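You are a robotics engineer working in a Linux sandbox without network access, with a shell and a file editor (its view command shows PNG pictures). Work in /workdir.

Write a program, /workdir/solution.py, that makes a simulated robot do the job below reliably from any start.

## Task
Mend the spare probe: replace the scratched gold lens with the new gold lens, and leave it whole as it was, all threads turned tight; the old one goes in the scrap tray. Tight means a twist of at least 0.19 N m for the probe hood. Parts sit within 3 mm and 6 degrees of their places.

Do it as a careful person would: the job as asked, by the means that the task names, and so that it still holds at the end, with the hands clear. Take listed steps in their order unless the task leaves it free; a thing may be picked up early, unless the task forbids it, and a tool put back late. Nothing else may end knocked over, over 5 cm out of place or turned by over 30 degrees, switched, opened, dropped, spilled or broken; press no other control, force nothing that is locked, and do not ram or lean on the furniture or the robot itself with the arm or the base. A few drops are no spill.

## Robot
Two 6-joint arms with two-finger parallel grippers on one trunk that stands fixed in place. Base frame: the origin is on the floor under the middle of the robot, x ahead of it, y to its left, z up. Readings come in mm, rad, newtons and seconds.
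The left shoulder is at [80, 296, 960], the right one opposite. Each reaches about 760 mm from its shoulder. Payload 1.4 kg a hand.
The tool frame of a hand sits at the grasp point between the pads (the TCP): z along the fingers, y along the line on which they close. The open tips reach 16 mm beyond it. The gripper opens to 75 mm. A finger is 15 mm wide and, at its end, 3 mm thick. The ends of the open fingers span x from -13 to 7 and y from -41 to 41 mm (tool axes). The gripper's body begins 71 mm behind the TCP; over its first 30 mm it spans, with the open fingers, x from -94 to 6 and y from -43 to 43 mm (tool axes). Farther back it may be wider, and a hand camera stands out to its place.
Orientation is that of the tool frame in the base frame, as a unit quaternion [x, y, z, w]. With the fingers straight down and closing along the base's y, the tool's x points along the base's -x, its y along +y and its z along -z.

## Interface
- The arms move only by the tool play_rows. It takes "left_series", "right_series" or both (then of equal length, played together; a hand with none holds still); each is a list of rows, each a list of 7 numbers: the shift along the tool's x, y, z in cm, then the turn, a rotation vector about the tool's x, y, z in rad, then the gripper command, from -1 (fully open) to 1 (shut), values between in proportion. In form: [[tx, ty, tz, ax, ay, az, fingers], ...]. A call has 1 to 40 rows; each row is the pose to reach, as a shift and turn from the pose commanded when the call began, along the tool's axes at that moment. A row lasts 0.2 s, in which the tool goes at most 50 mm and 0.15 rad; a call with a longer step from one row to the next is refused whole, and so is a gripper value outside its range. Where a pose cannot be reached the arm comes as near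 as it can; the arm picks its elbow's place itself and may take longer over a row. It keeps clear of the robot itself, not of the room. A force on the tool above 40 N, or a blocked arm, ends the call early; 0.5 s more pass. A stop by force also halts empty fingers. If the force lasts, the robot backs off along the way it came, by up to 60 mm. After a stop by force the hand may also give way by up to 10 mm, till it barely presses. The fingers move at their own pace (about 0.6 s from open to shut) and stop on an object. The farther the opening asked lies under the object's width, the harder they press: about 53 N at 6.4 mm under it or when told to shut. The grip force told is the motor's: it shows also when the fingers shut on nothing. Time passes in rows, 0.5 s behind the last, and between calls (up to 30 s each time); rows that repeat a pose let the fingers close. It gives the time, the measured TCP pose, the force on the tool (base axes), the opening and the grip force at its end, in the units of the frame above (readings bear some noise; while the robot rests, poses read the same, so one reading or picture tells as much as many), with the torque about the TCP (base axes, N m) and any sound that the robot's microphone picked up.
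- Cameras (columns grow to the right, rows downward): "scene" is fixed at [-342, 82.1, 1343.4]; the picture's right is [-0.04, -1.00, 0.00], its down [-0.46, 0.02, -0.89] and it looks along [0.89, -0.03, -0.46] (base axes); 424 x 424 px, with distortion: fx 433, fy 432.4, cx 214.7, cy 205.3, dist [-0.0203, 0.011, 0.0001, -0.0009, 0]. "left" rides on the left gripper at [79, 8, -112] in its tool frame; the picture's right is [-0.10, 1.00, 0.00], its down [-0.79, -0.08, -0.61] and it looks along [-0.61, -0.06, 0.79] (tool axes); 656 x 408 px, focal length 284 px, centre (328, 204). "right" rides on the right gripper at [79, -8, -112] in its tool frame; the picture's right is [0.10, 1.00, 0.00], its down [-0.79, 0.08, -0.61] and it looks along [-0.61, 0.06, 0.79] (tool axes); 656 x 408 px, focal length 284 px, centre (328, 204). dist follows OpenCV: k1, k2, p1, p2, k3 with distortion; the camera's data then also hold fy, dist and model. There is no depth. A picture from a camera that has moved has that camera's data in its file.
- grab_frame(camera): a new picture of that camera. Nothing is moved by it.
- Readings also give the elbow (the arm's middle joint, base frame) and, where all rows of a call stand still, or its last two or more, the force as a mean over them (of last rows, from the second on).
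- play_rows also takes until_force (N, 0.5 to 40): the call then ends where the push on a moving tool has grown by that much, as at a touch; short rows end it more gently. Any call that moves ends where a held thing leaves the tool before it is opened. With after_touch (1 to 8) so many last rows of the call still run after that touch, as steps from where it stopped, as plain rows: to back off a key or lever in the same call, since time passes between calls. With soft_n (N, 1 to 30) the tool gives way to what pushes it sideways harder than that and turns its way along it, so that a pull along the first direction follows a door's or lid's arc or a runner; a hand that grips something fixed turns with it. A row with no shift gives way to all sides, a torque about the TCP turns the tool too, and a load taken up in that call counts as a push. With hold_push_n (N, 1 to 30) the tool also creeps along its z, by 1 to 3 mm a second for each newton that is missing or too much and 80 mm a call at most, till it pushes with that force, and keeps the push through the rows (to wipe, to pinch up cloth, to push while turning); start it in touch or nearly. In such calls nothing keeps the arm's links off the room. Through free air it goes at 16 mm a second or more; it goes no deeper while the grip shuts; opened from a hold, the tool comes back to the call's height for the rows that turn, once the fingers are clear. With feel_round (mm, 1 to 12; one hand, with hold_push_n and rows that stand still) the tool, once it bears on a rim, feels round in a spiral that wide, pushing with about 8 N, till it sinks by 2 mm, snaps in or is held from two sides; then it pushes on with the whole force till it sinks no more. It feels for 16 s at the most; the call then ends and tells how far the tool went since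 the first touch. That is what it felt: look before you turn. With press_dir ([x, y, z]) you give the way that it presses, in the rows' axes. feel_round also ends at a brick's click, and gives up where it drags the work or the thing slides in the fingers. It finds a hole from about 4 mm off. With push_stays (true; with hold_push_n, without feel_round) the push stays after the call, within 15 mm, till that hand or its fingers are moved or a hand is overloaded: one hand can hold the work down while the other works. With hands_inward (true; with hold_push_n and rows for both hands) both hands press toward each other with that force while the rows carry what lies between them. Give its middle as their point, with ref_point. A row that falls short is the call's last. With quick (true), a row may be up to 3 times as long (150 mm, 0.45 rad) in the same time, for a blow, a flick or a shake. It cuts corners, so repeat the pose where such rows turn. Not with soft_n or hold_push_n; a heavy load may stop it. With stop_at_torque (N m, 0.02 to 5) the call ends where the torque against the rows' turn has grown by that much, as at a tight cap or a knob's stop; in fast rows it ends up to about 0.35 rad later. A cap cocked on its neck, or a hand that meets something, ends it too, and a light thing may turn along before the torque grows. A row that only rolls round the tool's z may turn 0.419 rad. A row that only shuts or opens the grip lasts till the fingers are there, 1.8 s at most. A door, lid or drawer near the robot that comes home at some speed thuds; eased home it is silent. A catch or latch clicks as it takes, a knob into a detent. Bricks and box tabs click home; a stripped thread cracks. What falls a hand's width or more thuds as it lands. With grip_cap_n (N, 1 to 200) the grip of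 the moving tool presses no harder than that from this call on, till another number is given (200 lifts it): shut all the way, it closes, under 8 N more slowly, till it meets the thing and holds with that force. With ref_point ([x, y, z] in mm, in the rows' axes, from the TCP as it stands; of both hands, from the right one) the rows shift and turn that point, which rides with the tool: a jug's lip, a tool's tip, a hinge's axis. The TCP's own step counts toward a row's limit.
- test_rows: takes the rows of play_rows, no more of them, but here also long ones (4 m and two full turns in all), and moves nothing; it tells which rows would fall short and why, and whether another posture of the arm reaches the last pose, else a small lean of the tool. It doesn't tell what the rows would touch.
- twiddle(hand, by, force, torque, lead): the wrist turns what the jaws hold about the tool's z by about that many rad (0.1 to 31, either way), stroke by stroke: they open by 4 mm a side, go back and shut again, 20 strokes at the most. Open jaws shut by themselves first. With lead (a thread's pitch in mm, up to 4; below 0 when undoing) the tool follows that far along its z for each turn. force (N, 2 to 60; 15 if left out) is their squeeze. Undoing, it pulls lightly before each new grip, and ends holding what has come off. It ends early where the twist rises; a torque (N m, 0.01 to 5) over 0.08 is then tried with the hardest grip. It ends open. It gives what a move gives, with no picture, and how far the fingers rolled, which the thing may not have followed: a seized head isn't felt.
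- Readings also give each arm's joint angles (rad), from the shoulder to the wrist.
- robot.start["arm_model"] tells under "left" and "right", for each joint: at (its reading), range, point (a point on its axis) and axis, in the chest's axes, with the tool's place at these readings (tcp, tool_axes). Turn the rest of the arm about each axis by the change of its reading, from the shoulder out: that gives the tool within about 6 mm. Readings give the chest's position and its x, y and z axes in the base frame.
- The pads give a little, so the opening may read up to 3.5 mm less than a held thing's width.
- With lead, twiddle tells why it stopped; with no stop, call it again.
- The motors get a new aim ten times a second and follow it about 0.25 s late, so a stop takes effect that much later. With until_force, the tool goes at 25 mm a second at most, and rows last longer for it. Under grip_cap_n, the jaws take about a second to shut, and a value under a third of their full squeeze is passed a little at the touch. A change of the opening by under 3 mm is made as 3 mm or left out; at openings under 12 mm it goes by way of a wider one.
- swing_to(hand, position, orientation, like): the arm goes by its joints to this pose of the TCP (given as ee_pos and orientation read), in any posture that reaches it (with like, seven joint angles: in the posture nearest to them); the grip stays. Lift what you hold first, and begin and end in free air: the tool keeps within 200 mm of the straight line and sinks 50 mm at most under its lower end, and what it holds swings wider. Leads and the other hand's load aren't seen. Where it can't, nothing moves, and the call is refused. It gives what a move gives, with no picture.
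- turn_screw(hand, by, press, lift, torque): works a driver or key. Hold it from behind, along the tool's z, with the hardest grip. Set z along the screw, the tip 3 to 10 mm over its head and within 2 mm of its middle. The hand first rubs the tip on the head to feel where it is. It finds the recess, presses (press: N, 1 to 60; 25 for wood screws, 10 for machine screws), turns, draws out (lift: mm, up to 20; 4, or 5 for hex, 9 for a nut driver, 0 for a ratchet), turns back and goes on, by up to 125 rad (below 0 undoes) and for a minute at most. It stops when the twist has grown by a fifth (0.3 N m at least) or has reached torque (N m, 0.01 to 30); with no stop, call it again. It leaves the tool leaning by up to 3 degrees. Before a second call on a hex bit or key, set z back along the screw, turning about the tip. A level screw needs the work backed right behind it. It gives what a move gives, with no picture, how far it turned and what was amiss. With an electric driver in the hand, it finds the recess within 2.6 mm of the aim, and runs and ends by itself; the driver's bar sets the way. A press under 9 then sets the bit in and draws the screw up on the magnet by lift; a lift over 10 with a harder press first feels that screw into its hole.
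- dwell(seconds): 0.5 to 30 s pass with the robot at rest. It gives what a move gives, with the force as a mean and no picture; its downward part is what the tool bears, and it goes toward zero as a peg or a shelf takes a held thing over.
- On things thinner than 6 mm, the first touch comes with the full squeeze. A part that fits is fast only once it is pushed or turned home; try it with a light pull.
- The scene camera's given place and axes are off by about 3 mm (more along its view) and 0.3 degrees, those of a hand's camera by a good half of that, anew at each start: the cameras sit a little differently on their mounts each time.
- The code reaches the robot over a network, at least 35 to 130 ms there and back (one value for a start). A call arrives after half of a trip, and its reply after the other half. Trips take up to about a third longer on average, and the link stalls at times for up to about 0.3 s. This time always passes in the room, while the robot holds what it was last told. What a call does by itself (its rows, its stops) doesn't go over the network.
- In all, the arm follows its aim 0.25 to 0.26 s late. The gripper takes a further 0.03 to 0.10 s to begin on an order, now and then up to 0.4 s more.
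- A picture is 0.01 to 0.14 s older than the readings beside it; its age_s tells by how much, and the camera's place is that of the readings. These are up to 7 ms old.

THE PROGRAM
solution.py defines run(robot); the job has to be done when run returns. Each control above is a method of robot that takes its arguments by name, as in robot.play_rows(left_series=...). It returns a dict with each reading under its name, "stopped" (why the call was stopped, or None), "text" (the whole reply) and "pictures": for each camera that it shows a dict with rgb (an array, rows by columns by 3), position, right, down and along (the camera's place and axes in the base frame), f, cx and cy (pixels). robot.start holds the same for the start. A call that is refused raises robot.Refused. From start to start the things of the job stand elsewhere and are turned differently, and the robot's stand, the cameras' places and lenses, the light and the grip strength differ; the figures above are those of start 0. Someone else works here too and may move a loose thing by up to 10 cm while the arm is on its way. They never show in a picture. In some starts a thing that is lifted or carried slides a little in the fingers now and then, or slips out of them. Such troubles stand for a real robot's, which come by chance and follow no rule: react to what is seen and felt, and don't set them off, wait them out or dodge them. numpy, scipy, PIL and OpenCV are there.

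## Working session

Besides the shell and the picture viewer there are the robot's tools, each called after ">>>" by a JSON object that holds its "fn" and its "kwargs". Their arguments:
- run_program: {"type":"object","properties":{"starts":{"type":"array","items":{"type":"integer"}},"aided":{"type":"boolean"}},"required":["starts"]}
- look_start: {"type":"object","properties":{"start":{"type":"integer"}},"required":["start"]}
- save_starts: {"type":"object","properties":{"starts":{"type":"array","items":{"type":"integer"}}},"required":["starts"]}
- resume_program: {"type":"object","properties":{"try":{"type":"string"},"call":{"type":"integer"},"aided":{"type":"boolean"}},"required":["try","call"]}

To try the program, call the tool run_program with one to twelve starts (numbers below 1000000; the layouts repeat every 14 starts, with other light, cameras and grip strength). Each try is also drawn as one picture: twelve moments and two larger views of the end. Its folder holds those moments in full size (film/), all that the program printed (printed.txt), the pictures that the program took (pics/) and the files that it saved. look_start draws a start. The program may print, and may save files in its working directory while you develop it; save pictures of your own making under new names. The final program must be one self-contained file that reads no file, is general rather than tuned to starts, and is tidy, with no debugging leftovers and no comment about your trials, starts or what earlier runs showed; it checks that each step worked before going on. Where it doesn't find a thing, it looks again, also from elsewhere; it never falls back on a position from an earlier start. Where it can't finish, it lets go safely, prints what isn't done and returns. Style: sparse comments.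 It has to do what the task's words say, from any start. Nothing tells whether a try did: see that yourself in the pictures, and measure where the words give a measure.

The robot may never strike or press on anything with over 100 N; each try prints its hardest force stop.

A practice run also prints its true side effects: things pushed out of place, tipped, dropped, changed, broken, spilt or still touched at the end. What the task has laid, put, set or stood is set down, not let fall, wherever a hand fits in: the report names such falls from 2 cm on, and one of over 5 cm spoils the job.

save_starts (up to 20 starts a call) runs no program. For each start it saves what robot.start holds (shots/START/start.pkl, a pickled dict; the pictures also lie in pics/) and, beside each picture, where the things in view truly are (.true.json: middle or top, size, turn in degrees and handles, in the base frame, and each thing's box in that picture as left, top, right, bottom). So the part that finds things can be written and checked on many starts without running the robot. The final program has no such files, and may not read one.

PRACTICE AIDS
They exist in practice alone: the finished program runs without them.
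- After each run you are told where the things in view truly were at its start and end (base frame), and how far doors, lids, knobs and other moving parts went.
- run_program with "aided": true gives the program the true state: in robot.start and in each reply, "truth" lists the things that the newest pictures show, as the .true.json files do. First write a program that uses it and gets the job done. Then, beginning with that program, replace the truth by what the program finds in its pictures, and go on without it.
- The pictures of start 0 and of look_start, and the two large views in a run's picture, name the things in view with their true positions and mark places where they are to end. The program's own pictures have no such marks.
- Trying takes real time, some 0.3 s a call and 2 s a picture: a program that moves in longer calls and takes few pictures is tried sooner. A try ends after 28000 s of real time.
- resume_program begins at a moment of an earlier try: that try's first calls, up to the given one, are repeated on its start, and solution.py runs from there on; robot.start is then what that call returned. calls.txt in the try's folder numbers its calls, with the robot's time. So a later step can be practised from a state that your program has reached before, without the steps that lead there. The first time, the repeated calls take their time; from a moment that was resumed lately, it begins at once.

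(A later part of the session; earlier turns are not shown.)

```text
        T scratched gold lens: [626.0, 126.0, 754.0] z[744.0, 765.0] tilt 0 yaw -18.0
[ 224  450.0] refit scratched lens True 0.61 [632.1 118.1 767.5] [631.7 118.4 769.2]
[ 224  450.0] pitch new lens 20.0
[ 224  450.0] >> take new lens 0.35
[ 229  457.4] look 29 [] probe [482.5 188.8] off [ -0.7  -8.1   1.6 -17.7 -28.    7.6]
[ 229  457.4] refit new lens False 0.38 [528.7  37.9 759. ] [528.7  37.9 759. ]
Not done: the new lens is not there
[ 229  457.4] end cpu 16.86

start 5: the program ran to its end; ended at 1025 s after 582 calls; force stops 0; side effects: none; picture: runs/015_start5/film.png
truly, at the start (base frame, mm): gold lens middle [413.0, -30.0, 750.0], turned 18.0 degrees; red stop ring middle [477.0, 124.0, 849.0], turned -45.0 degrees; probe hood middle [477.0, 124.0, 837.0], turned -45.0 degrees; scrap tray top [571.0, 61.0, 743.0], turned -84.0 degrees; optical flat case middle [237.0, 350.0, 749.0], turned -47.0 degrees; sphere case middle [166.0, 279.0, 752.0], turned -47.0 degrees; brown mailer right inner wall middle [128.0, 381.0, 741.0], turned to 0.0 degrees (shut 90.0, open 0.0); leaflet middle [671.0, 282.0, 873.0], turned -58.0 degrees; brown mailer right lid wing middle [186.0, 556.0, 741.0], turned to 0.0 degrees (shut 90.0, open 0.0); scrap tray middle [571.0, 61.0, 752.0], turned -84.0 degrees
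truly, at the end (base frame, mm): red stop ring middle [477.0, 123.0, 849.0], turned -44.0 degrees; probe hood middle [477.0, 124.0, 837.0], turned 140.0 degrees; scratched gold lens middle [566.0, 50.0, 754.0], turned -23.0 degrees; scrap tray top [559.0, 49.0, 743.0], turned -91.0 degrees; scrap tray middle [559.0, 49.0, 752.0], turned -91.0 degrees; leaflet middle [671.0, 282.0, 873.0], turned -58.0 degrees; optical flat case middle [237.0, 350.0, 749.0], turned -47.0 degrees; sphere case middle [166.0, 279.0, 752.0], turned -47.0 degrees
truly, parts that move: brown mailer right inner wall turns from 90 (shut) to 0 (open) degrees: 0 at the start, 0 to 0 on the way, 0 at the end; brown mailer right lid wing turns from 90 (shut) to 0 (open) degrees: 0 at the start, 0 to 0 on the way, 0 at the end
 -9.3  -0.3 -18.9] 
        T probe hood: [478.0, 123.0, 857.0] z[824.0, 889.0] tilt 0 yaw 141.0 
        T red stop ring: [477.0, 123.0, 849.0] z[839.0, 860.0] tilt 0 yaw -44.0
[ 451  755.1] line_up [ 0.9 -0.3  1. ] [-0.1 -0.2  0.1]
[ 454  758.4] look 57 ['0.91', '0.85'] probe [494.1 121.1] off [ -3.9  -6.5   3.  -68.4  -6.8  27.1] held [  0.4   0.1 148.1] lean [0.  0.1] hold [ -9.3  -0.3 -18.8] 
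        T probe hood: [477.0, 123.0, 856.0] z[824.0, 889.0] tilt 0 yaw 141.0
[ 454  758.4] line_up [0.4 0.1 0.7] [-0.1  0.   0.1]
[ 470  784.2] seat 0 [ 0.4  0.2 -0.2]
[ 470  784.2] hood on True
[ 479  800.5] screw 0.13 0.38 0.19 42.2
[ 480  803.3] screw 0.25 -0.42 0.13 42.2
[ 481  806.1] screw 0.38 -1.22 0.11 42.2
[ 482  808.6] screw 0.5 -1.96 0.12 42.2
[ 492  830.0] screw 0.63 0.38 0.16 42.2
[ 493  832.7] screw 0.75 -0.42 0.08 42.2
[ 494  835.5] screw 0.88 -1.22 0.12 42.2
[ 495  838.3] screw 1.0 -1.96 0.13 42.2
[ 505  859.4] screw 1.13 0.38 0.08 42.2
[ 506  862.2] screw 1.25 -0.42 0.1 42.2
[ 507  865.0] screw 1.38 -1.22 0.15 42.2
[ 508  867.6] screw 1.5 -1.96 0.09 42.2
[ 516  885.4] screw 1.63 0.38 0.23 42.2
[ 517  888.1] screw 1.75 -0.42 0.07 42.2
[ 518  890.9] screw 1.88 -1.22 0.04 42.2
[ 519  893.5] screw 2.0 -1.96 -0.09 42.2
[ 528  913.1] screw 2.13 0.38 0.1 42.2
[ 529  915.9] screw 2.25 -0.42 0.06 42.2
[ 530  918.6] screw 2.38 -1.22 0.14 42.2
[ 531  921.2] screw 2.5 -1.96 -0.01 42.2
[ 538  937.4] screw 2.63 0.38 0.05 42.2
[ 539  940.2] screw 2.75 -0.42 0.02 42.2
[ 540  943.0] screw 2.88 -1.22 0.05 42.2
[ 541  945.6] screw 3.0 -1.96 0.07 42.2
[ 547  960.2] screw 3.13 0.38 0.13 42.2
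[ 548  963.0] screw 3.25 -0.42 0.06 42.2
[ 549  965.8] screw 3.38 -1.22 0.03 42.2
[ 550  968.4] screw 3.5 -1.96 -0.01 42.2
[ 557  984.6] screw 3.63 0.38 0.16 42.2
[ 558  986.2] screw 3.66 0.18 0.04 42.2
[ 559  987.7] screw 3.69 -0.02 0.13 42.2
[ 560  989.3] screw 3.72 -0.22 0.09 42.2
[ 561  990.9] screw 3.75 -0.42 0.09 42.2
[ 562  992.3] screw 3.79 -0.62 0.06 42.2
[ 563  993.7] screw 3.82 -0.82 0.07 42.2
[ 564  995.1] screw 3.85 -1.02 0.13 42.2
[ 565  996.4] screw 3.88 -1.22 0.09 42.2
[ 566  997.8] screw 3.91 -1.42 0.07 42.2
[ 567  999.2] screw 3.95 -1.62 0.14 42.2
[ 568 1000.5] screw 3.98 -1.82 0.12 42.2
[ 569 1001.9] screw 4.0 -1.96 0.28 42.2
[ 578 1019.9] screw 4.03 0.98 0.74 42.7
[ 582 1024.6] look 58 ['0.90'] probe [494.2 121.1] off [ -0.3  -6.5   1.3 -66.8  -1.5  31.4] 
        T probe hood: [477.0, 124.0, 837.0] z[805.0, 869.0] tilt 0 yaw 140.0
[ 582 1024.6] end cpu 11.63

start 6: the program ran to its end; ended at 923 s after 512 calls; force stops 0; side effects: none; picture: runs/015_start6/film.png
truly, at the start (base frame, mm): gold lens middle [563.0, 77.0, 750.0], turned -58.0 degrees; probe hood middle [513.0, 159.0, 837.0], turned -45.0 degrees; scrap tray top [514.0, -56.0, 743.0], turned -112.0 degrees; scrap tray middle [514.0, -56.0, 752.0], turned -112.0 degrees; optical flat case middle [272.0, 385.0, 749.0], turned -47.0 degrees; leaflet middle [620.0, 306.0, 873.0], turned -47.0 degrees
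truly, at the end (base frame, mm): red stop ring middle [512.0, 159.0, 849.0], turned -45.0 degrees; probe hood middle [513.0, 159.0, 837.0], turned 127.0 degrees; scratched gold lens middle [519.0, -57.0, 754.0], turned -51.0 degrees; scrap tray top [514.0, -56.0, 743.0], turned -112.0 degrees; leaflet middle [620.0, 306.0, 873.0], turned -47.0 degrees; scrap tray middle [514.0, -56.0, 752.0], turned -112.0 degrees
] lean [0.5 0.1] hold [-10.3   0.4 -19.4] 
        T probe hood: [513.0, 158.0, 854.0] z[822.0, 887.0] tilt 0 yaw 128.0
[ 402  688.9] line_up [ 0.  -0.9 -0.2] [-0.1  0.5  0.1]
[ 404  690.6] look 59 ['0.90', '0.83'] probe [514.9 174. ] off [  -5.7   -8.     5.6   -1.6   40.9 -115.5] held [  0.2  -0.8 147.2] lean [0.5 0.1] hold [-10.3   0.4 -19.4]
[ 404  690.6] line_up [-0.  -0.8 -0.2] [-0.1  0.5  0.1]
[ 417  711.4] seat 0 [ 0.1  0.3 -0.8]
[ 417  711.4] hood on True
[ 426  727.9] screw 0.13 0.5 0.13 43.0
[ 427  730.7] screw 0.25 -0.3 0.16 43.0
[ 428  733.5] screw 0.38 -1.1 0.11 43.0
[ 429  736.1] screw 0.5 -1.84 0.11 43.0
[ 439  757.9] screw 0.63 0.5 0.14 43.0
[ 440  760.7] screw 0.75 -0.3 0.12 43.0
[ 441  763.5] screw 0.88 -1.1 0.1 43.0
[ 442  766.1] screw 1.0 -1.84 0.12 42.8
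[ 450  784.0] screw 1.13 0.5 0.13 42.8
[ 451  786.8] screw 1.25 -0.3 0.13 42.8
[ 452  789.6] screw 1.38 -1.1 0.08 42.8
[ 453  792.2] screw 1.5 -1.84 0.13 42.6
[ 459  807.1] screw 1.63 0.5 0.15 42.6
[ 460  809.9] screw 1.75 -0.3 0.15 42.6
[ 461  812.7] screw 1.88 -1.1 0.1 42.4
[ 462  815.3] screw 2.0 -1.84 0.1 42.4
[ 468  830.1] screw 2.13 0.5 0.13 42.4
[ 469  832.9] screw 2.25 -0.3 0.16 42.4
[ 470  835.6] screw 2.38 -1.1 0.08 42.2
[ 471  838.2] screw 2.5 -1.84 0.16 42.2
[ 477  853.0] screw 2.63 0.5 0.1 42.2
[ 478  855.8] screw 2.75 -0.3 0.16 42.2
[ 479  858.6] screw 2.88 -1.1 0.02 42.2
[ 480  861.2] screw 3.0 -1.84 0.15 42.2
[ 486  876.3] screw 3.13 0.5 0.14 42.2
[ 487  879.0] screw 3.25 -0.3 0.14 42.2
[ 488  881.9] screw 3.38 -1.1 0.22 42.2
[ 489  884.5] screw 3.5 -1.84 0.03 42.2
[ 495  899.2] screw 3.63 0.5 0.06 42.2
[ 496  900.8] screw 3.66 0.3 0.11 42.2
[ 497  902.4] screw 3.69 0.1 0.17 42.2
[ 498  904.0] screw 3.72 -0.1 0.18 42.2
[ 499  905.6] screw 3.75 -0.3 0.11 42.2
[ 500  907.4] screw 3.79 -0.5 0.07 42.2
[ 501  908.9] screw 3.82 -0.7 0.11 42.2
[ 502  910.5] screw 3.85 -0.9 0.11 42.2
[ 503  911.9] screw 3.88 -1.1 0.16 42.2
[ 504  913.3] screw 3.91 -1.3 0.23 42.2
[ 505  914.7] screw 3.95 -1.5 0.15 42.2
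[ 506  916.1] screw 3.98 -1.7 0.41 42.2
[ 507  917.3] screw 3.98 -1.72 0.45 42.2
[ 508  918.5] screw 3.99 -1.75 0.57 42.2
[ 512  923.2] look 60 ['0.90'] probe [514.8 174.5] off [  -4.6   -8.3    3.7   -0.4   48.5 -115.8] 
        T probe hood: [513.0, 159.0, 837.0] z[805.0, 869.0] tilt 0 yaw 127.0 
        T red stop ring: [512.0, 159.0, 849.0] z[839.0, 860.0] tilt 0 yaw -45.0 
        T gold lens: [512.0, 159.0, 819.0] z[809.0, 830.0] tilt 0 yaw -34.0
[ 512  923.2] end cpu 19.74

start 7: the program ran to its end; ended at 903 s after 497 calls; force stops 0; side effects: none; picture: runs/015_start7/film.png
truly, at the start (base frame, mm): gold lens middle [576.0, 11.0, 750.0], turned -172.0 degrees; probe hood middle [442.0, 159.0, 837.0], turned -45.0 degrees; scrap tray top [509.0, 81.0, 743.0], turned 147.0 degrees; optical flat case middle [202.0, 385.0, 749.0], turned -47.0 degrees; leaflet middle [601.0, 392.0, 873.0], turned -46.0 degrees; scrap tray middle [509.0, 81.0, 752.0], turned 147.0 degrees; brown mailer right back ear middle [99.0, 525.0, 741.0], turned to 0.0 degrees (shut 90.0, open 0.0)
truly, at the end (base frame, mm): red stop ring middle [441.0, 159.0, 849.0], turned -45.0 degrees; probe hood middle [442.0, 159.0, 837.0], turned 129.0 degrees; scratched gold lens middle [512.0, 82.0, 754.0], turned 9.0 degrees; scrap tray top [509.0, 81.0, 743.0], turned 147.0 degrees; scrap tray middle [509.0, 81.0, 752.0], turned 147.0 degrees; leaflet middle [601.0, 392.0, 873.0], turned -46.0 degrees; optical flat case middle [202.0, 385.0, 749.0], turned -47.0 degrees
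truly, parts that move: brown mailer right back ear turns from 90 (shut) to 0 (open) degrees: 0 at the start, 0 to 0 on the way, 0 at the end
probe hood: [443.0, 158.0, 857.0] z[824.0, 889.0] tilt 0 yaw 129.0
[ 389  667.8] line_up [ 0.8 -0.8  1.3] [-0.3  0.  -0.4]
[ 391  669.5] look 57 ['0.93', '0.87'] probe [440.5 156.2] off [  0.3  -4.5  -0.9   7.5 -13.5  -1.2] held [  0.3  -0.5 148. ] lean [0.2 0.2] hold [-10.4  -0.1 -20.1] 
        T probe hood: [442.0, 158.0, 856.0] z[824.0, 888.0] tilt 0 yaw 129.0
[ 391  669.5] line_up [ 0.2 -0.6  0.6] [-0.2  0.2 -0.3]
[ 403  688.8] seat 0 [ 0.3 -0.   0.2]
[ 403  688.8] hood on True
[ 409  700.2] screw 0.13 0.41 0.12 43.2
[ 410  703.0] screw 0.25 -0.39 0.08 43.2
[ 411  705.8] screw 0.38 -1.19 0.15 43.2
[ 412  708.4] screw 0.5 -1.93 0.07 43.2
[ 418  723.4] screw 0.63 0.41 0.14 43.2
[ 419  726.2] screw 0.75 -0.39 0.07 43.2
[ 420  729.0] screw 0.88 -1.19 0.09 43.2
[ 421  731.6] screw 1.0 -1.93 0.04 43.2
[ 429  749.6] screw 1.13 0.41 0.13 43.2
[ 430  752.4] screw 1.25 -0.39 0.08 43.2
[ 431  755.2] screw 1.38 -1.19 0.03 43.2
[ 432  757.8] screw 1.5 -1.93 0.07 43.2
[ 438  772.7] screw 1.63 0.41 0.13 43.2
[ 439  775.5] screw 1.75 -0.39 0.09 43.2
[ 440  778.3] screw 1.88 -1.19 0.13 43.2
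[ 441  780.9] screw 2.0 -1.93 0.2 43.2
[ 447  795.9] screw 2.13 0.41 0.09 43.2
[ 448  798.7] screw 2.25 -0.39 0.07 43.2
[ 449  801.5] screw 2.38 -1.19 0.1 43.2
[ 450  804.1] screw 2.5 -1.93 0.15 43.2
[ 456  819.1] screw 2.63 0.41 0.08 43.2
[ 457  821.9] screw 2.75 -0.39 0.13 43.2
[ 458  824.7] screw 2.88 -1.19 0.1 43.2
[ 459  827.3] screw 3.0 -1.93 -0.02 43.2
[ 465  842.1] screw 3.13 0.41 0.11 43.2
[ 466  844.9] screw 3.25 -0.39 0.1 43.2
[ 467  847.7] screw 3.38 -1.19 0.06 43.2
[ 468  850.4] screw 3.5 -1.93 0.03 43.2
[ 474  865.1] screw 3.63 0.41 0.07 43.2
[ 475  866.8] screw 3.66 0.21 0.05 43.2
[ 476  868.4] screw 3.69 0.01 0.09 43.2
[ 477  870.0] screw 3.72 -0.19 0.1 43.2
[ 478  871.6] screw 3.75 -0.39 0.13 43.2
[ 479  873.0] screw 3.79 -0.59 0.08 43.2
[ 480  874.4] screw 3.82 -0.79 0.1 43.2
[ 481  875.8] screw 3.85 -0.99 0.08 43.2
[ 482  877.2] screw 3.88 -1.19 0.08 43.2
[ 483  878.6] screw 3.91 -1.39 0.08 43.2
[ 484  880.0] screw 3.95 -1.59 0.06 43.2
[ 485  881.4] screw 3.98 -1.79 0.22 43.2
[ 486  882.8] screw 4.0 -1.93 0.21 43.2
[ 492  896.7] screw 4.03 1.01 0.26 42.1
[ 493  898.3] screw 4.06 0.81 0.92 42.1
[ 497  903.0] look 58 ['0.90'] probe [440.4 156.4] off [ 2.4  0.4 -4.7 11.8 -9.7  0.7] 
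        T probe hood: [442.0, 159.0, 837.0] z[805.0, 869.0] tilt 0 yaw 129.0 
        T red stop ring: [441.0, 159.0, 849.0] z[839.0, 860.0] tilt 0 yaw -45.0
[ 497  903.0] end cpu 11.27

start 8: the program ran to its end; ended at 899 s after 500 calls; force stops 0; side effects: none; picture: runs/015_start8/film.png
truly, at the start (base frame, mm): gold lens middle [498.0, 64.0, 750.0], turned -98.0 degrees; red stop ring middle [407.0, 124.0, 849.0], turned -45.0 degrees; probe hood middle [407.0, 124.0, 837.0], turned -45.0 degrees; scrap tray top [384.0, -74.0, 743.0], turned -79.0 degrees; scrap tray middle [384.0, -74.0, 752.0], turned -79.0 degrees; optical flat case middle [166.0, 350.0, 749.0], turned -47.0 degrees; leaflet middle [571.0, 369.0, 873.0], turned -47.0 degrees
truly, at the end (base frame, mm): red stop ring middle [406.0, 123.0, 849.0], turned -44.0 degrees; probe hood middle [407.0, 124.0, 837.0], turned 141.0 degrees; scratched gold lens middle [390.0, -73.0, 754.0], turned -5.0 degrees; scrap tray top [384.0, -74.0, 743.0], turned -79.0 degrees; scrap tray middle [384.0, -74.0, 752.0], turned -79.0 degrees; leaflet middle [571.0, 369.0, 873.0], turned -47.0 degrees; optical flat case middle [166.0, 350.0, 749.0], turned -47.0 degrees
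truly, parts that move: brown mailer right back ear turns from 90 (shut) to 0 (open) degrees: 0 at the start, 0 to 0 on the way, 0 at the end
[-3.4  1.5 -2.5 -3.2 13.1  7.3] held [ -0.8   0.  146.7] lean [ 0.7 -0.6] hold [ -9.2   0.1 -19.3] 
        T probe hood: [405.0, 124.0, 855.0] z[822.0, 887.0] tilt 1 yaw 137.0
[ 378  646.2] line_up [-1.   0.2 -0.6] [ 0.6  0.7 -0.2]
[ 385  655.9] look 58 ['0.95', '0.86'] probe [409.2 124.3] off [-2.8  1.6 -2.7 -3.6 11.2  8.2] held [  0.   -0.9 147.2] lean [ 0.2 -0.4] hold [ -9.2   0.1 -19.4] 
        T probe hood: [406.0, 123.0, 855.0] z[823.0, 888.0] tilt 0 yaw 137.0
[ 385  655.9] line_up [-0.1 -0.8 -0.2] [ 0.4  0.2 -0. ]
[ 397  675.2] seat 0 [ 0.  -1.2 -1. ]
[ 397  675.2] hood on True
[ 404  688.4] screw 0.13 0.3 0.19 42.2
[ 405  691.2] screw 0.25 -0.5 0.11 42.2
[ 406  694.0] screw 0.38 -1.3 0.18 42.2
[ 407  696.6] screw 0.5 -2.04 0.11 42.2
[ 414  713.0] screw 0.63 0.3 0.14 42.2
[ 415  715.8] screw 0.75 -0.5 0.16 42.2
[ 416  718.6] screw 0.88 -1.3 0.05 42.2
[ 417  721.2] screw 1.0 -2.04 0.09 42.2
[ 426  741.2] screw 1.13 0.3 0.21 42.2
[ 427  744.0] screw 1.25 -0.5 0.15 42.2
[ 428  746.8] screw 1.38 -1.3 0.13 42.2
[ 429  749.4] screw 1.5 -2.04 0.04 42.2
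[ 437  767.4] screw 1.63 0.3 0.2 42.2
[ 438  770.2] screw 1.75 -0.5 0.12 42.2
[ 439  773.0] screw 1.88 -1.3 0.18 42.2
[ 440  775.6] screw 2.0 -2.04 0.03 42.2
[ 448  793.7] screw 2.13 0.3 0.14 42.2
[ 449  796.5] screw 2.25 -0.5 0.15 42.2
[ 450  799.3] screw 2.38 -1.3 0.17 42.2
[ 451  801.9] screw 2.5 -2.04 -0.05 42.2
[ 458  818.5] screw 2.63 0.3 0.14 42.2
[ 459  821.3] screw 2.75 -0.5 0.17 42.2
[ 460  824.1] screw 2.88 -1.3 0.21 42.2
[ 461  826.7] screw 3.0 -2.04 0.01 42.2
[ 471  848.1] screw 3.13 0.3 0.16 42.2
[ 472  850.9] screw 3.25 -0.5 0.18 42.2
[ 473  853.7] screw 3.38 -1.3 0.15 42.2
[ 474  856.3] screw 3.5 -2.04 0.06 42.2
[ 482  874.4] screw 3.63 0.3 0.21 42.2
[ 483  876.0] screw 3.66 0.1 0.23 42.2
[ 484  877.6] screw 3.69 -0.1 0.19 42.2
[ 485  879.2] screw 3.72 -0.3 0.11 42.2
[ 486  880.8] screw 3.75 -0.5 0.16 42.2
[ 487  882.2] screw 3.79 -0.7 0.21 42.2
[ 488  883.6] screw 3.82 -0.9 0.16 42.2
[ 489  885.0] screw 3.85 -1.1 0.14 42.2
[ 490  886.4] screw 3.88 -1.3 0.15 42.2
[ 491  887.8] screw 3.91 -1.5 0.05 42.2
[ 492  889.2] screw 3.95 -1.7 0.19 42.2
[ 493  890.7] screw 3.98 -1.9 0.34 42.2
[ 494  891.9] screw 3.98 -1.92 0.31 42.2
[ 495  893.1] screw 3.99 -1.95 0.22 42.2
[ 496  894.2] screw 4.0 -2.04 0.53 42.2
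[ 500  899.2] look 59 ['0.87'] probe [409.2 124.3] off [-2.7  1.2 -3.3 -4.1 14.1  9.1] 
        T probe hood: [407.0, 124.0, 837.0] z[805.0, 869.0] tilt 0 yaw 141.0
[ 500  899.2] end cpu 10.26

start 9: the program ran to its end; ended at 331 s after 160 calls; force stops 0; side effects: none; picture: runs/015_start9/film.png
truly, at the start (base frame, mm): gold lens middle [434.0, 3.0, 750.0], turned -13.0 degrees; red stop ring middle [442.0, 159.0, 849.0], turned -45.0 degrees; probe hood middle [442.0, 159.0, 837.0], turned -45.0 degrees; scrap tray top [547.0, 127.0, 743.0], turned 57.0 degrees; scrap tray middle [547.0, 127.0, 752.0], turned 57.0 degrees; leaflet middle [605.0, 387.0, 873.0], turned -50.0 degrees
truly, at the end (base frame, mm): gold lens middle [434.0, 3.0, 750.0], turned -13.0 degrees; blue lens middle [442.0, 160.0, 834.0], turned -45.0 degrees; red stop ring middle [442.0, 160.0, 849.0], turned -45.0 degrees; probe hood middle [367.0, 292.0, 772.0], turned 134.0 degrees; scratched gold lens middle [442.0, 159.0, 819.0], turned -45.0 degrees; scrap tray top [547.0, 127.0, 743.0], turned 57.0 degrees; leaflet middle [605.0, 387.0, 873.0], turned -50.0 degrees; scrap tray middle [547.0, 127.0, 752.0], turned 57.0 degrees; brown mailer right outer wall middle [48.0, 461.0, 741.0], turned to -0.0 degrees (shut 90.0, open 0.0); brown mailer right front ear middle [-16.0, 410.0, 741.0], turned to -0.0 degrees (shut 90.0, open 0.0)
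truly, parts that move: brown mailer right outer wall turns from 90 (shut) to 0 (open) degrees: -0 at the start, -0 to -0 on the way, -0 at the end; brown mailer right front ear turns from 90 (shut) to 0 (open) degrees: -0 at the start, -0 to -0 on the way, -0 at the end
9.0, 838.0] z[805.0, 870.0] tilt 0 yaw 134.0
[  88  224.4] spot hood [420.  292.  804.8]
[  88  224.4] pitch hood 16.0
[  88  224.4] >> take hood 0.28 3
[  92  228.6] look 11 ['0.87'] probe [453.1 158. ] off [ -0.6  -7.2   3.1 -46.9 -11.3 -29.4] 
        T probe hood: [442.0, 159.0, 841.0] z[809.0, 873.0] tilt 0 yaw 132.0
[  97  235.7] look 12 ['0.86'] probe [453.1 158. ] off [ -0.5  -7.3   2.7 -47.1 -12.  -30.3]
[ 103  243.6] look 13 ['0.82'] probe [453.1 158. ] off [ -1.9  -7.5   3.5 -46.6 -12.5 -29.5]
[ 130  284.2] look 14 ['0.90', '0.78'] probe [453.2 158. ] off [ -0.7  -6.1   1.  -44.7  -8.6 -28.3] held [  0.5  -0.  200.3] lean [-0.3 -0.6] hold [-10.    0.4 -21.1] 
        T probe hood: [443.0, 160.0, 907.0] z[875.0, 940.0] tilt 1 yaw 132.0 
        T red stop ring: [442.0, 160.0, 849.0] z[839.0, 860.0] tilt 0 yaw -45.0 
        T blue lens: [442.0, 160.0, 834.0] z[824.0, 845.0] tilt 0 yaw -45.0 
        T scratched gold lens: [442.0, 159.0, 819.0] z[809.0, 830.0] tilt 0 yaw -45.0
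[ 130  284.2] >> set_down [420.  292.  804.8]
[ 133  292.8] STOP play_rows stopped in row 14 (left hand): the held thing left the tool; the commanded pose is now the measured one | t: 292.8 left_ee_pos: [405.6, 291.3, 814.0] left_orientation: [-0.002, 0.993, 0.005, 0.117] left_ft_force: [1.7, -0.8, 5.0] left_ft_torque: [-0.13, -0.22, 0.03] left_gripper_width: 19.0 left_grasp_force: 0.0 left_joint angles: [0.03, 0.414, 0.0, 2.005, 0.49, 1.588, 0.033] left_elbow: [186.0, 295.9, 
[ 134  292.8] look 15 ['0.32'] probe [453.2 158. ] off [ -0.2  -6.1   1.5 -45.5  -9.5 -28.5] held [-32.4 132.9  99.4] lean [-0.5 -0.1] hold [-10.    0.4 -21.1] 
        T probe hood: [387.0, 292.0, 772.0] z[740.0, 805.0] tilt 0 yaw 138.0
[ 135  293.7] STOP play_rows stopped in row 1 (left hand): the held thing left the tool; the commanded pose is now the measured one | t: 293.7 left_ee_pos: [406.8, 291.6, 814.0] left_orientation: [-0.003, 0.993, 0.006, 0.118] left_ft_force: [0.6, 0.0, 0.0] left_ft_torque: [0.03, -0.03, 0.0] left_gripper_width: 0.0 left_grasp_force: 45.7 left_joint angles: [0.028, 0.414, 0.0, 2.004, 0.489, 1.588, 0.033] left_elbow: [186.0, 295.9, 1
[ 156  326.5] >> release
[ 160  331.2] look 16 [] probe [453.2 158. ] off [ -0.2  -6.1   1.5 -45.5  -9.8 -28.5] 
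        T probe hood: [367.0, 292.0, 772.0] z[740.0, 805.0] tilt 0 yaw 134.0
[ 160  331.2] refit hood False 0.22 [420.4 292.4 793.6] [420.4 292.4 793.6]
Not done: the hood does not stand where it was put
[ 160  331.2] end cpu 3.75

start 10: the program ran to its end; ended at 468 s after 247 calls; force stops 0; side effects: none; picture: runs/015_start10/film.png
truly, at the start (base frame, mm): gold lens middle [383.0, 70.0, 750.0], turned -92.0 degrees; probe hood middle [477.0, 124.0, 837.0], turned -45.0 degrees; scrap tray top [569.0, 61.0, 743.0], turned -113.0 degrees; optical flat case middle [237.0, 350.0, 749.0], turned -47.0 degrees; scrap tray middle [569.0, 61.0, 752.0], turned -113.0 degrees; leaflet middle [632.0, 331.0, 873.0], turned -56.0 degrees
truly, at the end (base frame, mm): gold lens middle [436.0, 28.0, 750.0], turned -91.0 degrees; blue lens middle [439.0, -29.0, 750.0], turned -63.0 degrees; red stop ring middle [439.0, -29.0, 765.0], turned -64.0 degrees; probe hood middle [414.0, 243.0, 772.0], turned 154.0 degrees; scratched gold lens middle [571.0, 62.0, 754.0], turned -47.0 degrees; scrap tray top [569.0, 61.0, 743.0], turned -113.0 degrees; scrap tray middle [569.0, 61.0, 752.0], turned -113.0 degrees; leaflet middle [632.0, 331.0, 873.0], turned -56.0 degrees
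    T red stop ring: [479.0, 124.0, 873.0] z[863.0, 884.0] tilt 0 yaw -45.0 
        T blue lens: [479.0, 124.0, 858.0] z[848.0, 869.0] tilt 0 yaw -45.0
[ 183  370.5] >> set_down [420. -32. 776.]
[ 186  376.1] look 21 ['0.81'] probe [460.6 122.5] off [ -0.9 -13.1  22.6  48.   -3.3  11.2] held [ -39.4 -153.5   73.2] lean [0.1 0. ] hold [-5.9  0.1 -6.1] 
        T red stop ring: [439.0, -30.0, 802.0] z[791.0, 812.0] tilt 0 yaw -63.0 
        T blue lens: [439.0, -30.0, 787.0] z[776.0, 797.0] tilt 0 yaw -63.0
[ 195  390.9] >> release
[ 199  395.3] look 22 [] probe [460.6 122.5] off [ -0.9 -13.1  22.6  48.   -3.2  11. ] 
        T red stop ring: [439.0, -29.0, 765.0] z[755.0, 776.0] tilt 0 yaw -64.0 
        T blue lens: [439.0, -29.0, 750.0] z[740.0, 761.0] tilt 0 yaw -63.0
[ 199  395.3] refit stop ring and blue lens True 0.83 [420.6 -31.9 779. ] [421.5 -31.8 779. ]
[ 199  395.3] pitch scratched lens 20.0
[ 199  395.3] >> take scratched lens 0.35 0
[ 203  402.1] look 23 ['0.87'] probe [460.6 122.6] off [ 0.7 -9.7 21.8 46.4 -3.3 11.3]
[ 206  405.6] look 24 ['0.83'] probe [460.5 122.6] off [  0.9 -13.6  21.1  47.5  -2.4  11.1]
[ 212  413.7] look 25 ['0.87'] probe [460.5 122.7] off [  0.2 -13.6  22.3  47.3  -4.8  10.9]
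[ 221  426.9] look 26 ['0.82', '0.84'] probe [460.4 122.7] off [ -0.  -11.2  25.3  46.   -4.3  10.5] held [  2.5  -1.2 115.6] lean [-0.9  0.3] hold [-2.8  0.   8.3] 
        T scratched gold lens: [479.0, 123.0, 845.0] z[835.0, 856.0] tilt 0 yaw -45.0
[ 221  426.9] >> set_down [551.6  60.  764. ]
[ 224  431.9] look 27 ['0.80'] probe [460.4 122.7] off [ -0.8 -12.2  24.2  46.2  -4.3  10.5] held [ 88.2 -58.9  55.4] lean [ 1.  -0.7] hold [-2.8 -0.   8.3] 
        T scratched gold lens: [563.0, 67.0, 785.0] z[774.0, 797.0] tilt 2 yaw -47.0
[ 224  431.9] tray (array([ 95.8, -65.6]), 66, np.float64(0.9375))
[ 236  451.4] >> release
[ 240  455.4] look 28 [] probe [460.4 122.7] off [ -0.8 -12.2  24.2  46.2  -3.9  10.6] 
        T scratched gold lens: [571.0, 62.0, 754.0] z[744.0, 765.0] tilt 0 yaw -47.0
[ 240  455.4] refit scratched lens True 0.74 [556.5  56.4 765.8] [557.1  56.5 767.4]
[ 240  455.4] pitch new lens 16.0
[ 240  455.4] >> take new lens 0.28
[ 247  467.9] look 29 [] probe [460.4 122.7] off [ -0.8 -12.2  24.2  46.2  -3.7  10.6] 
        T gold lens: [436.0, 28.0, 750.0] z[740.0, 761.0] tilt 0 yaw -91.0
[ 247  467.9] refit new lens False 0.26 [364.6  73.1 756.5] [364.6  73.1 756.5]
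Not done: the new lens is not there
[ 247  467.9] end cpu 6.54

start 11: the program ran to its end; ended at 883 s after 493 calls; force stops 0; side effects: none; picture: runs/015_start11/film.png
truly, at the start (base frame, mm): gold lens middle [497.0, 185.0, 750.0], turned -5.0 degrees; red stop ring middle [407.0, 124.0, 849.0], turned -45.0 degrees; probe hood middle [407.0, 124.0, 837.0], turned -45.0 degrees; scrap tray top [513.0, 72.0, 743.0], turned 128.0 degrees; leaflet middle [548.0, 364.0, 873.0], turned -37.0 degrees; scrap tray middle [513.0, 72.0, 752.0], turned 128.0 degrees
truly, at the end (base frame, mm): red stop ring middle [406.0, 124.0, 849.0], turned -44.0 degrees; probe hood middle [407.0, 124.0, 837.0], turned 137.0 degrees; scratched gold lens middle [515.0, 72.0, 754.0], turned 16.0 degrees; scrap tray top [514.0, 72.0, 743.0], turned 128.0 degrees; scrap tray middle [514.0, 72.0, 752.0], turned 128.0 degrees; leaflet middle [548.0, 364.0, 873.0], turned -37.0 degrees
67.  28.5 16.7] held [  0.7   1.  147.7] lean [ 0.1 -0.2] hold [-10.   -0.  -19.2] 
        T probe hood: [407.0, 125.0, 856.0] z[823.0, 888.0] tilt 1 yaw 138.0
[ 368  625.7] line_up [0.6 1.  0.3] [0.2 0.1 0.1]
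[ 371  628.9] look 54 ['0.90', '0.87'] probe [390.3 128.6] off [-2.8  2.4  5.2 66.9 30.4 15.4] held [  0.5   0.4 147.9] lean [ 0.1 -0. ] hold [-10.   -0.  -19.2] 
        T probe hood: [406.0, 124.0, 856.0] z[823.0, 888.0] tilt 1 yaw 138.0
[ 371  628.9] line_up [0.4 0.4 0.5] [0.  0.1 0.1]
[ 387  654.1] seat 0 [ 0.9  0.5 -1.8]
[ 387  654.1] hood on True
[ 395  668.8] screw 0.13 0.29 0.21 42.1
[ 396  671.5] screw 0.25 -0.51 0.1 42.1
[ 397  674.3] screw 0.38 -1.31 0.18 42.1
[ 398  676.9] screw 0.5 -2.05 0.15 42.1
[ 407  696.6] screw 0.63 0.29 0.15 42.1
[ 408  699.3] screw 0.75 -0.51 0.12 42.1
[ 409  702.1] screw 0.88 -1.31 0.07 42.1
[ 410  704.7] screw 1.0 -2.05 0.28 42.1
[ 417  720.9] screw 1.13 0.29 0.13 42.1
[ 418  723.6] screw 1.25 -0.51 0.12 42.1
[ 419  726.4] screw 1.38 -1.31 0.25 42.1
[ 420  728.9] screw 1.5 -2.05 0.06 42.1
[ 428  746.6] screw 1.63 0.29 0.16 42.1
[ 429  749.4] screw 1.75 -0.51 0.14 42.1
[ 430  752.2] screw 1.88 -1.31 0.11 42.1
[ 431  754.8] screw 2.0 -2.05 0.09 42.1
[ 438  770.9] screw 2.13 0.29 0.13 42.4
[ 439  773.7] screw 2.25 -0.51 0.11 42.1
[ 440  776.4] screw 2.38 -1.31 0.11 42.1
[ 441  779.0] screw 2.5 -2.05 0.06 42.1
[ 448  795.4] screw 2.63 0.29 0.1 42.1
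[ 449  798.1] screw 2.75 -0.51 0.1 42.1
[ 450  800.9] screw 2.88 -1.31 0.16 42.1
[ 451  803.5] screw 3.0 -2.05 0.18 42.1
[ 458  819.6] screw 3.13 0.29 0.06 42.1
[ 459  822.4] screw 3.25 -0.51 0.15 42.1
[ 460  825.1] screw 3.38 -1.31 0.06 42.1
[ 461  827.7] screw 3.5 -2.05 -0.02 42.1
[ 469  845.4] screw 3.63 0.29 0.13 42.1
[ 470  847.0] screw 3.66 0.09 0.14 42.1
[ 471  848.5] screw 3.69 -0.11 0.1 42.1
[ 472  850.1] screw 3.72 -0.31 0.1 42.1
[ 473  851.7] screw 3.75 -0.51 0.11 42.1
[ 474  853.0] screw 3.79 -0.71 0.09 42.1
[ 475  854.4] screw 3.82 -0.91 0.15 42.1
[ 476  855.8] screw 3.85 -1.11 0.12 42.1
[ 477  857.1] screw 3.88 -1.31 0.18 42.1
[ 478  858.5] screw 3.91 -1.51 0.08 42.1
[ 479  859.8] screw 3.95 -1.71 0.19 42.1
[ 480  861.2] screw 3.98 -1.91 0.39 42.1
[ 481  862.4] screw 3.98 -1.93 0.25 42.1
[ 482  863.7] screw 4.0 -2.05 0.45 42.1
[ 489  878.5] screw 4.03 0.89 0.59 42.9
[ 493  883.1] look 55 ['0.89'] probe [390.8 128.3] off [ 1.3 -1.4 11.4 60.8 32.  20.8] 
        T probe hood: [407.0, 124.0, 837.0] z[805.0, 869.0] tilt 0 yaw 137.0
[ 493  883.1] end cpu 10.55

start 12: the program ran to its end; ended at 881 s after 470 calls; force stops 0; side effects: none; picture: runs/015_start12/film.png
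truly, at the start (base frame, mm): gold lens middle [471.0, 49.0, 750.0], turned -157.0 degrees; red stop ring middle [407.0, 124.0, 849.0], turned -45.0 degrees; probe hood middle [407.0, 124.0, 837.0], turned -45.0 degrees; scrap tray top [316.0, 54.0, 743.0], turned 8.0 degrees; optical flat case middle [166.0, 350.0, 749.0], turned -47.0 degrees; scrap tray middle [316.0, 54.0, 752.0], turned 8.0 degrees; leaflet middle [620.0, 294.0, 873.0], turned -52.0 degrees; brown mailer right lid wing middle [115.0, 556.0, 741.0], turned to 0.0 degrees (shut 90.0, open 0.0)
truly, at the end (base frame, mm): red stop ring middle [407.0, 124.0, 849.0], turned -44.0 degrees; probe hood middle [407.0, 124.0, 837.0], turned 137.0 degrees; scratched gold lens middle [318.0, 51.0, 754.0], turned -105.0 degrees; scrap tray top [316.0, 54.0, 743.0], turned 8.0 degrees; scrap tray middle [316.0, 54.0, 752.0], turned 8.0 degrees; leaflet middle [620.0, 294.0, 873.0], turned -52.0 degrees; optical flat case middle [166.0, 350.0, 749.0], turned -47.0 degrees
truly, parts that move: brown mailer right lid wing turns from 90 (shut) to 0 (open) degrees: 0 at the start, 0 to 0 on the way, 0 at the end
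0.  -19.3]
[ 340  607.9] line_up [-0.   0.2 45.4] [0.9 0.  0.3]
[ 353  627.9] look 54 ['0.96', '0.80'] probe [411.2 119.9] off [  0.8  -2.4   3.6 -22.5 -11.7  23.6] held [ -0.1   0.3 147.6] lean [ 0.2 -0.8] hold [ -9.2  -0.  -19.3] 
        T probe hood: [406.0, 125.0, 856.0] z[823.0, 888.0] tilt 1 yaw 137.0
[ 353  627.9] line_up [-0.1  0.7  0.2] [ 0.8  0.2 -0.1]
[ 366  649.3] seat 0 [-0.5 -1.  -1.1]
[ 366  649.3] hood on True
[ 373  662.7] screw 0.13 0.3 0.08 42.4
[ 374  665.6] screw 0.25 -0.5 0.11 42.4
[ 375  668.4] screw 0.38 -1.3 0.15 42.4
[ 376  671.0] screw 0.5 -2.04 0.04 42.4
[ 382  686.1] screw 0.63 0.3 0.14 42.4
[ 383  689.0] screw 0.75 -0.5 0.13 42.4
[ 384  691.8] screw 0.88 -1.3 0.15 42.4
[ 385  694.4] screw 1.0 -2.04 0.12 42.4
[ 391  709.7] screw 1.13 0.3 0.02 42.4
[ 392  712.5] screw 1.25 -0.5 0.13 42.4
[ 393  715.4] screw 1.38 -1.3 0.11 42.4
[ 394  718.0] screw 1.5 -2.04 0.04 42.4
[ 402  736.3] screw 1.63 0.3 0.12 42.4
[ 403  739.2] screw 1.75 -0.5 0.08 42.4
[ 404  742.0] screw 1.88 -1.3 0.08 42.4
[ 405  744.6] screw 2.0 -2.04 0.21 42.4
[ 412  761.3] screw 2.13 0.3 0.06 42.4
[ 413  764.1] screw 2.25 -0.5 0.11 42.4
[ 414  766.9] screw 2.38 -1.3 0.03 42.4
[ 415  769.6] screw 2.5 -2.04 0.22 42.4
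[ 422  786.2] screw 2.63 0.3 0.17 42.4
[ 423  789.1] screw 2.75 -0.5 0.08 42.4
[ 424  791.9] screw 2.88 -1.3 0.06 42.4
[ 425  794.6] screw 3.0 -2.04 0.01 42.4
[ 432  811.3] screw 3.13 0.3 0.04 42.4
[ 433  814.1] screw 3.25 -0.5 0.07 42.4
[ 434  817.0] screw 3.38 -1.3 0.0 42.4
[ 435  819.6] screw 3.5 -2.04 -0.01 42.4
[ 442  836.3] screw 3.63 0.3 0.13 42.4
[ 443  837.9] screw 3.66 0.1 0.07 42.4
[ 444  839.6] screw 3.69 -0.1 0.08 42.4
[ 445  841.2] screw 3.72 -0.3 0.08 42.4
[ 446  842.8] screw 3.75 -0.5 0.11 42.4
[ 447  844.2] screw 3.79 -0.7 0.08 42.4
[ 448  845.8] screw 3.82 -0.9 0.02 42.4
[ 449  847.2] screw 3.85 -1.1 0.1 42.4
[ 450  848.7] screw 3.88 -1.3 0.06 42.4
[ 451  850.1] screw 3.91 -1.5 0.01 42.4
[ 452  851.5] screw 3.95 -1.7 0.19 42.4
[ 453  853.0] screw 3.98 -1.9 0.3 42.4
[ 454  854.2] screw 3.98 -1.93 0.41 42.4
[ 455  855.4] screw 3.99 -1.95 0.43 42.4
[ 456  856.7] screw 3.99 -1.98 0.29 42.4
[ 457  857.9] screw 3.99 -2.0 0.49 42.4
[ 458  859.1] screw 4.0 -2.03 0.26 42.4
[ 459  860.4] screw 4.0 -2.04 0.34 42.4
[ 466  875.6] screw 4.03 0.9 0.82 42.8
[ 470  880.5] look 55 ['0.92'] probe [411.  119.9] off [  0.9  -0.6  -0.4 -19.7 -12.3  23.1] 
        T probe hood: [407.0, 124.0, 837.0] z[805.0, 869.0] tilt 0 yaw 137.0
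[ 470  880.5] end cpu 9.69

start 13: the program ran to its end; ended at 990 s after 531 calls; force stops 0; side effects: none; picture: runs/015_start13/film.png
truly, at the start (base frame, mm): gold lens middle [468.0, 166.0, 750.0], turned -168.0 degrees; probe hood middle [513.0, 89.0, 837.0], turned -45.0 degrees; scrap tray top [634.0, -20.0, 743.0], turned -91.0 degrees; sphere case middle [201.0, 244.0, 752.0], turned -47.0 degrees; optical flat case middle [272.0, 315.0, 749.0], turned -47.0 degrees; leaflet middle [611.0, 332.0, 873.0], turned -57.0 degrees
truly, at the end (base frame, mm): red stop ring middle [513.0, 89.0, 849.0], turned -44.0 degrees; probe hood middle [513.0, 89.0, 837.0], turned 140.0 degrees; scratched gold lens middle [640.0, -21.0, 754.0], turned -34.0 degrees; scrap tray top [634.0, -20.0, 743.0], turned -91.0 degrees; scrap tray middle [634.0, -20.0, 752.0], turned -91.0 degrees; leaflet middle [611.0, 332.0, 873.0], turned -57.0 degrees; optical flat case middle [272.0, 315.0, 749.0], turned -47.0 degrees
truly, parts that move: brown mailer right lid wing turns from 90 (shut) to 0 (open) degrees: 0 at the start, 0 to 0 on the way, 0 at the end
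d [ -9.6   0.  -20.2]
[ 400  714.2] line_up [ 0.3  0.4 43.8] [0.3 0.5 0.1]
[ 409  727.6] look 58 ['0.89', '0.80'] probe [508.3  85. ] off [  0.5 -11.   20.2   1.9  -8.9  39.5] held [  0.5  -0.2 146.4] lean [ 0.1 -0. ] hold [ -8.4   0.  -17.7] 
        T probe hood: [513.0, 88.0, 855.0] z[822.0, 887.0] tilt 0 yaw 140.0
[ 409  727.6] line_up [ 0.4 -0.2 -1. ] [ 0.   0.1 -0. ]
[ 420  745.7] seat 0 [-0.1  0.3 -0.9]
[ 420  745.7] hood on True
[ 428  760.8] screw 0.13 0.32 0.08 42.1
[ 429  763.6] screw 0.25 -0.48 0.11 42.1
[ 430  766.4] screw 0.38 -1.28 0.06 42.1
[ 431  769.1] screw 0.5 -2.02 0.17 42.1
[ 439  787.3] screw 0.63 0.32 0.21 42.1
[ 440  790.1] screw 0.75 -0.48 0.1 42.1
[ 441  793.0] screw 0.88 -1.28 0.08 42.1
[ 442  795.6] screw 1.0 -2.02 0.19 42.1
[ 448  810.6] screw 1.13 0.32 0.08 42.1
[ 449  813.5] screw 1.25 -0.48 0.07 42.1
[ 450  816.3] screw 1.38 -1.28 0.11 42.1
[ 451  818.9] screw 1.5 -2.02 -0.01 42.1
[ 457  833.9] screw 1.63 0.32 0.15 42.1
[ 458  836.8] screw 1.75 -0.48 0.13 42.1
[ 459  839.6] screw 1.88 -1.28 0.08 42.1
[ 460  842.2] screw 2.0 -2.02 0.15 42.1
[ 468  860.8] screw 2.13 0.32 0.04 42.1
[ 469  863.9] screw 2.25 -0.48 0.14 42.1
[ 470  866.7] screw 2.38 -1.28 0.16 42.1
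[ 471  869.3] screw 2.5 -2.02 0.21 42.1
[ 481  890.9] screw 2.63 0.32 0.13 42.1
[ 482  893.8] screw 2.75 -0.48 0.06 42.1
[ 483  896.6] screw 2.88 -1.28 0.07 42.1
[ 484  899.2] screw 3.0 -2.02 0.0 42.1
[ 491  916.1] screw 3.13 0.32 0.16 42.1
[ 492  918.9] screw 3.25 -0.48 0.07 42.1
[ 493  921.7] screw 3.38 -1.28 0.12 42.1
[ 494  924.4] screw 3.5 -2.02 0.07 42.1
[ 504  946.3] screw 3.63 0.32 0.08 42.1
[ 505  948.0] screw 3.66 0.12 0.11 42.1
[ 506  949.6] screw 3.69 -0.08 0.09 42.1
[ 507  951.2] screw 3.72 -0.28 0.12 42.1
[ 508  952.9] screw 3.75 -0.48 0.06 42.1
[ 509  954.3] screw 3.79 -0.68 0.07 42.1
[ 510  955.7] screw 3.82 -0.88 0.06 42.1
[ 511  957.1] screw 3.85 -1.08 0.04 42.1
[ 512  958.8] screw 3.88 -1.28 -0.02 42.1
[ 513  960.4] screw 3.91 -1.48 0.02 42.1
[ 514  961.8] screw 3.95 -1.68 0.12 42.1
[ 515  963.3] screw 3.98 -1.88 0.4 42.1
[ 516  964.5] screw 3.98 -1.9 0.37 42.1
[ 517  965.7] screw 3.99 -1.93 0.25 42.1
[ 518  967.0] screw 4.0 -2.02 0.37 42.1
[ 527  985.4] screw 4.03 0.92 0.64 43.0
[ 531  990.3] look 59 ['0.89'] probe [508.2  85. ] off [ -0.5 -11.6  19.5   3.  -10.6  41.6] 
        T probe hood: [513.0, 89.0, 837.0] z[805.0, 869.0] tilt 0 yaw 140.0 
        T gold lens: [513.0, 89.0, 819.0] z[809.0, 830.0] tilt 0 yaw -159.0
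[ 531  990.3] end cpu 25.06
```

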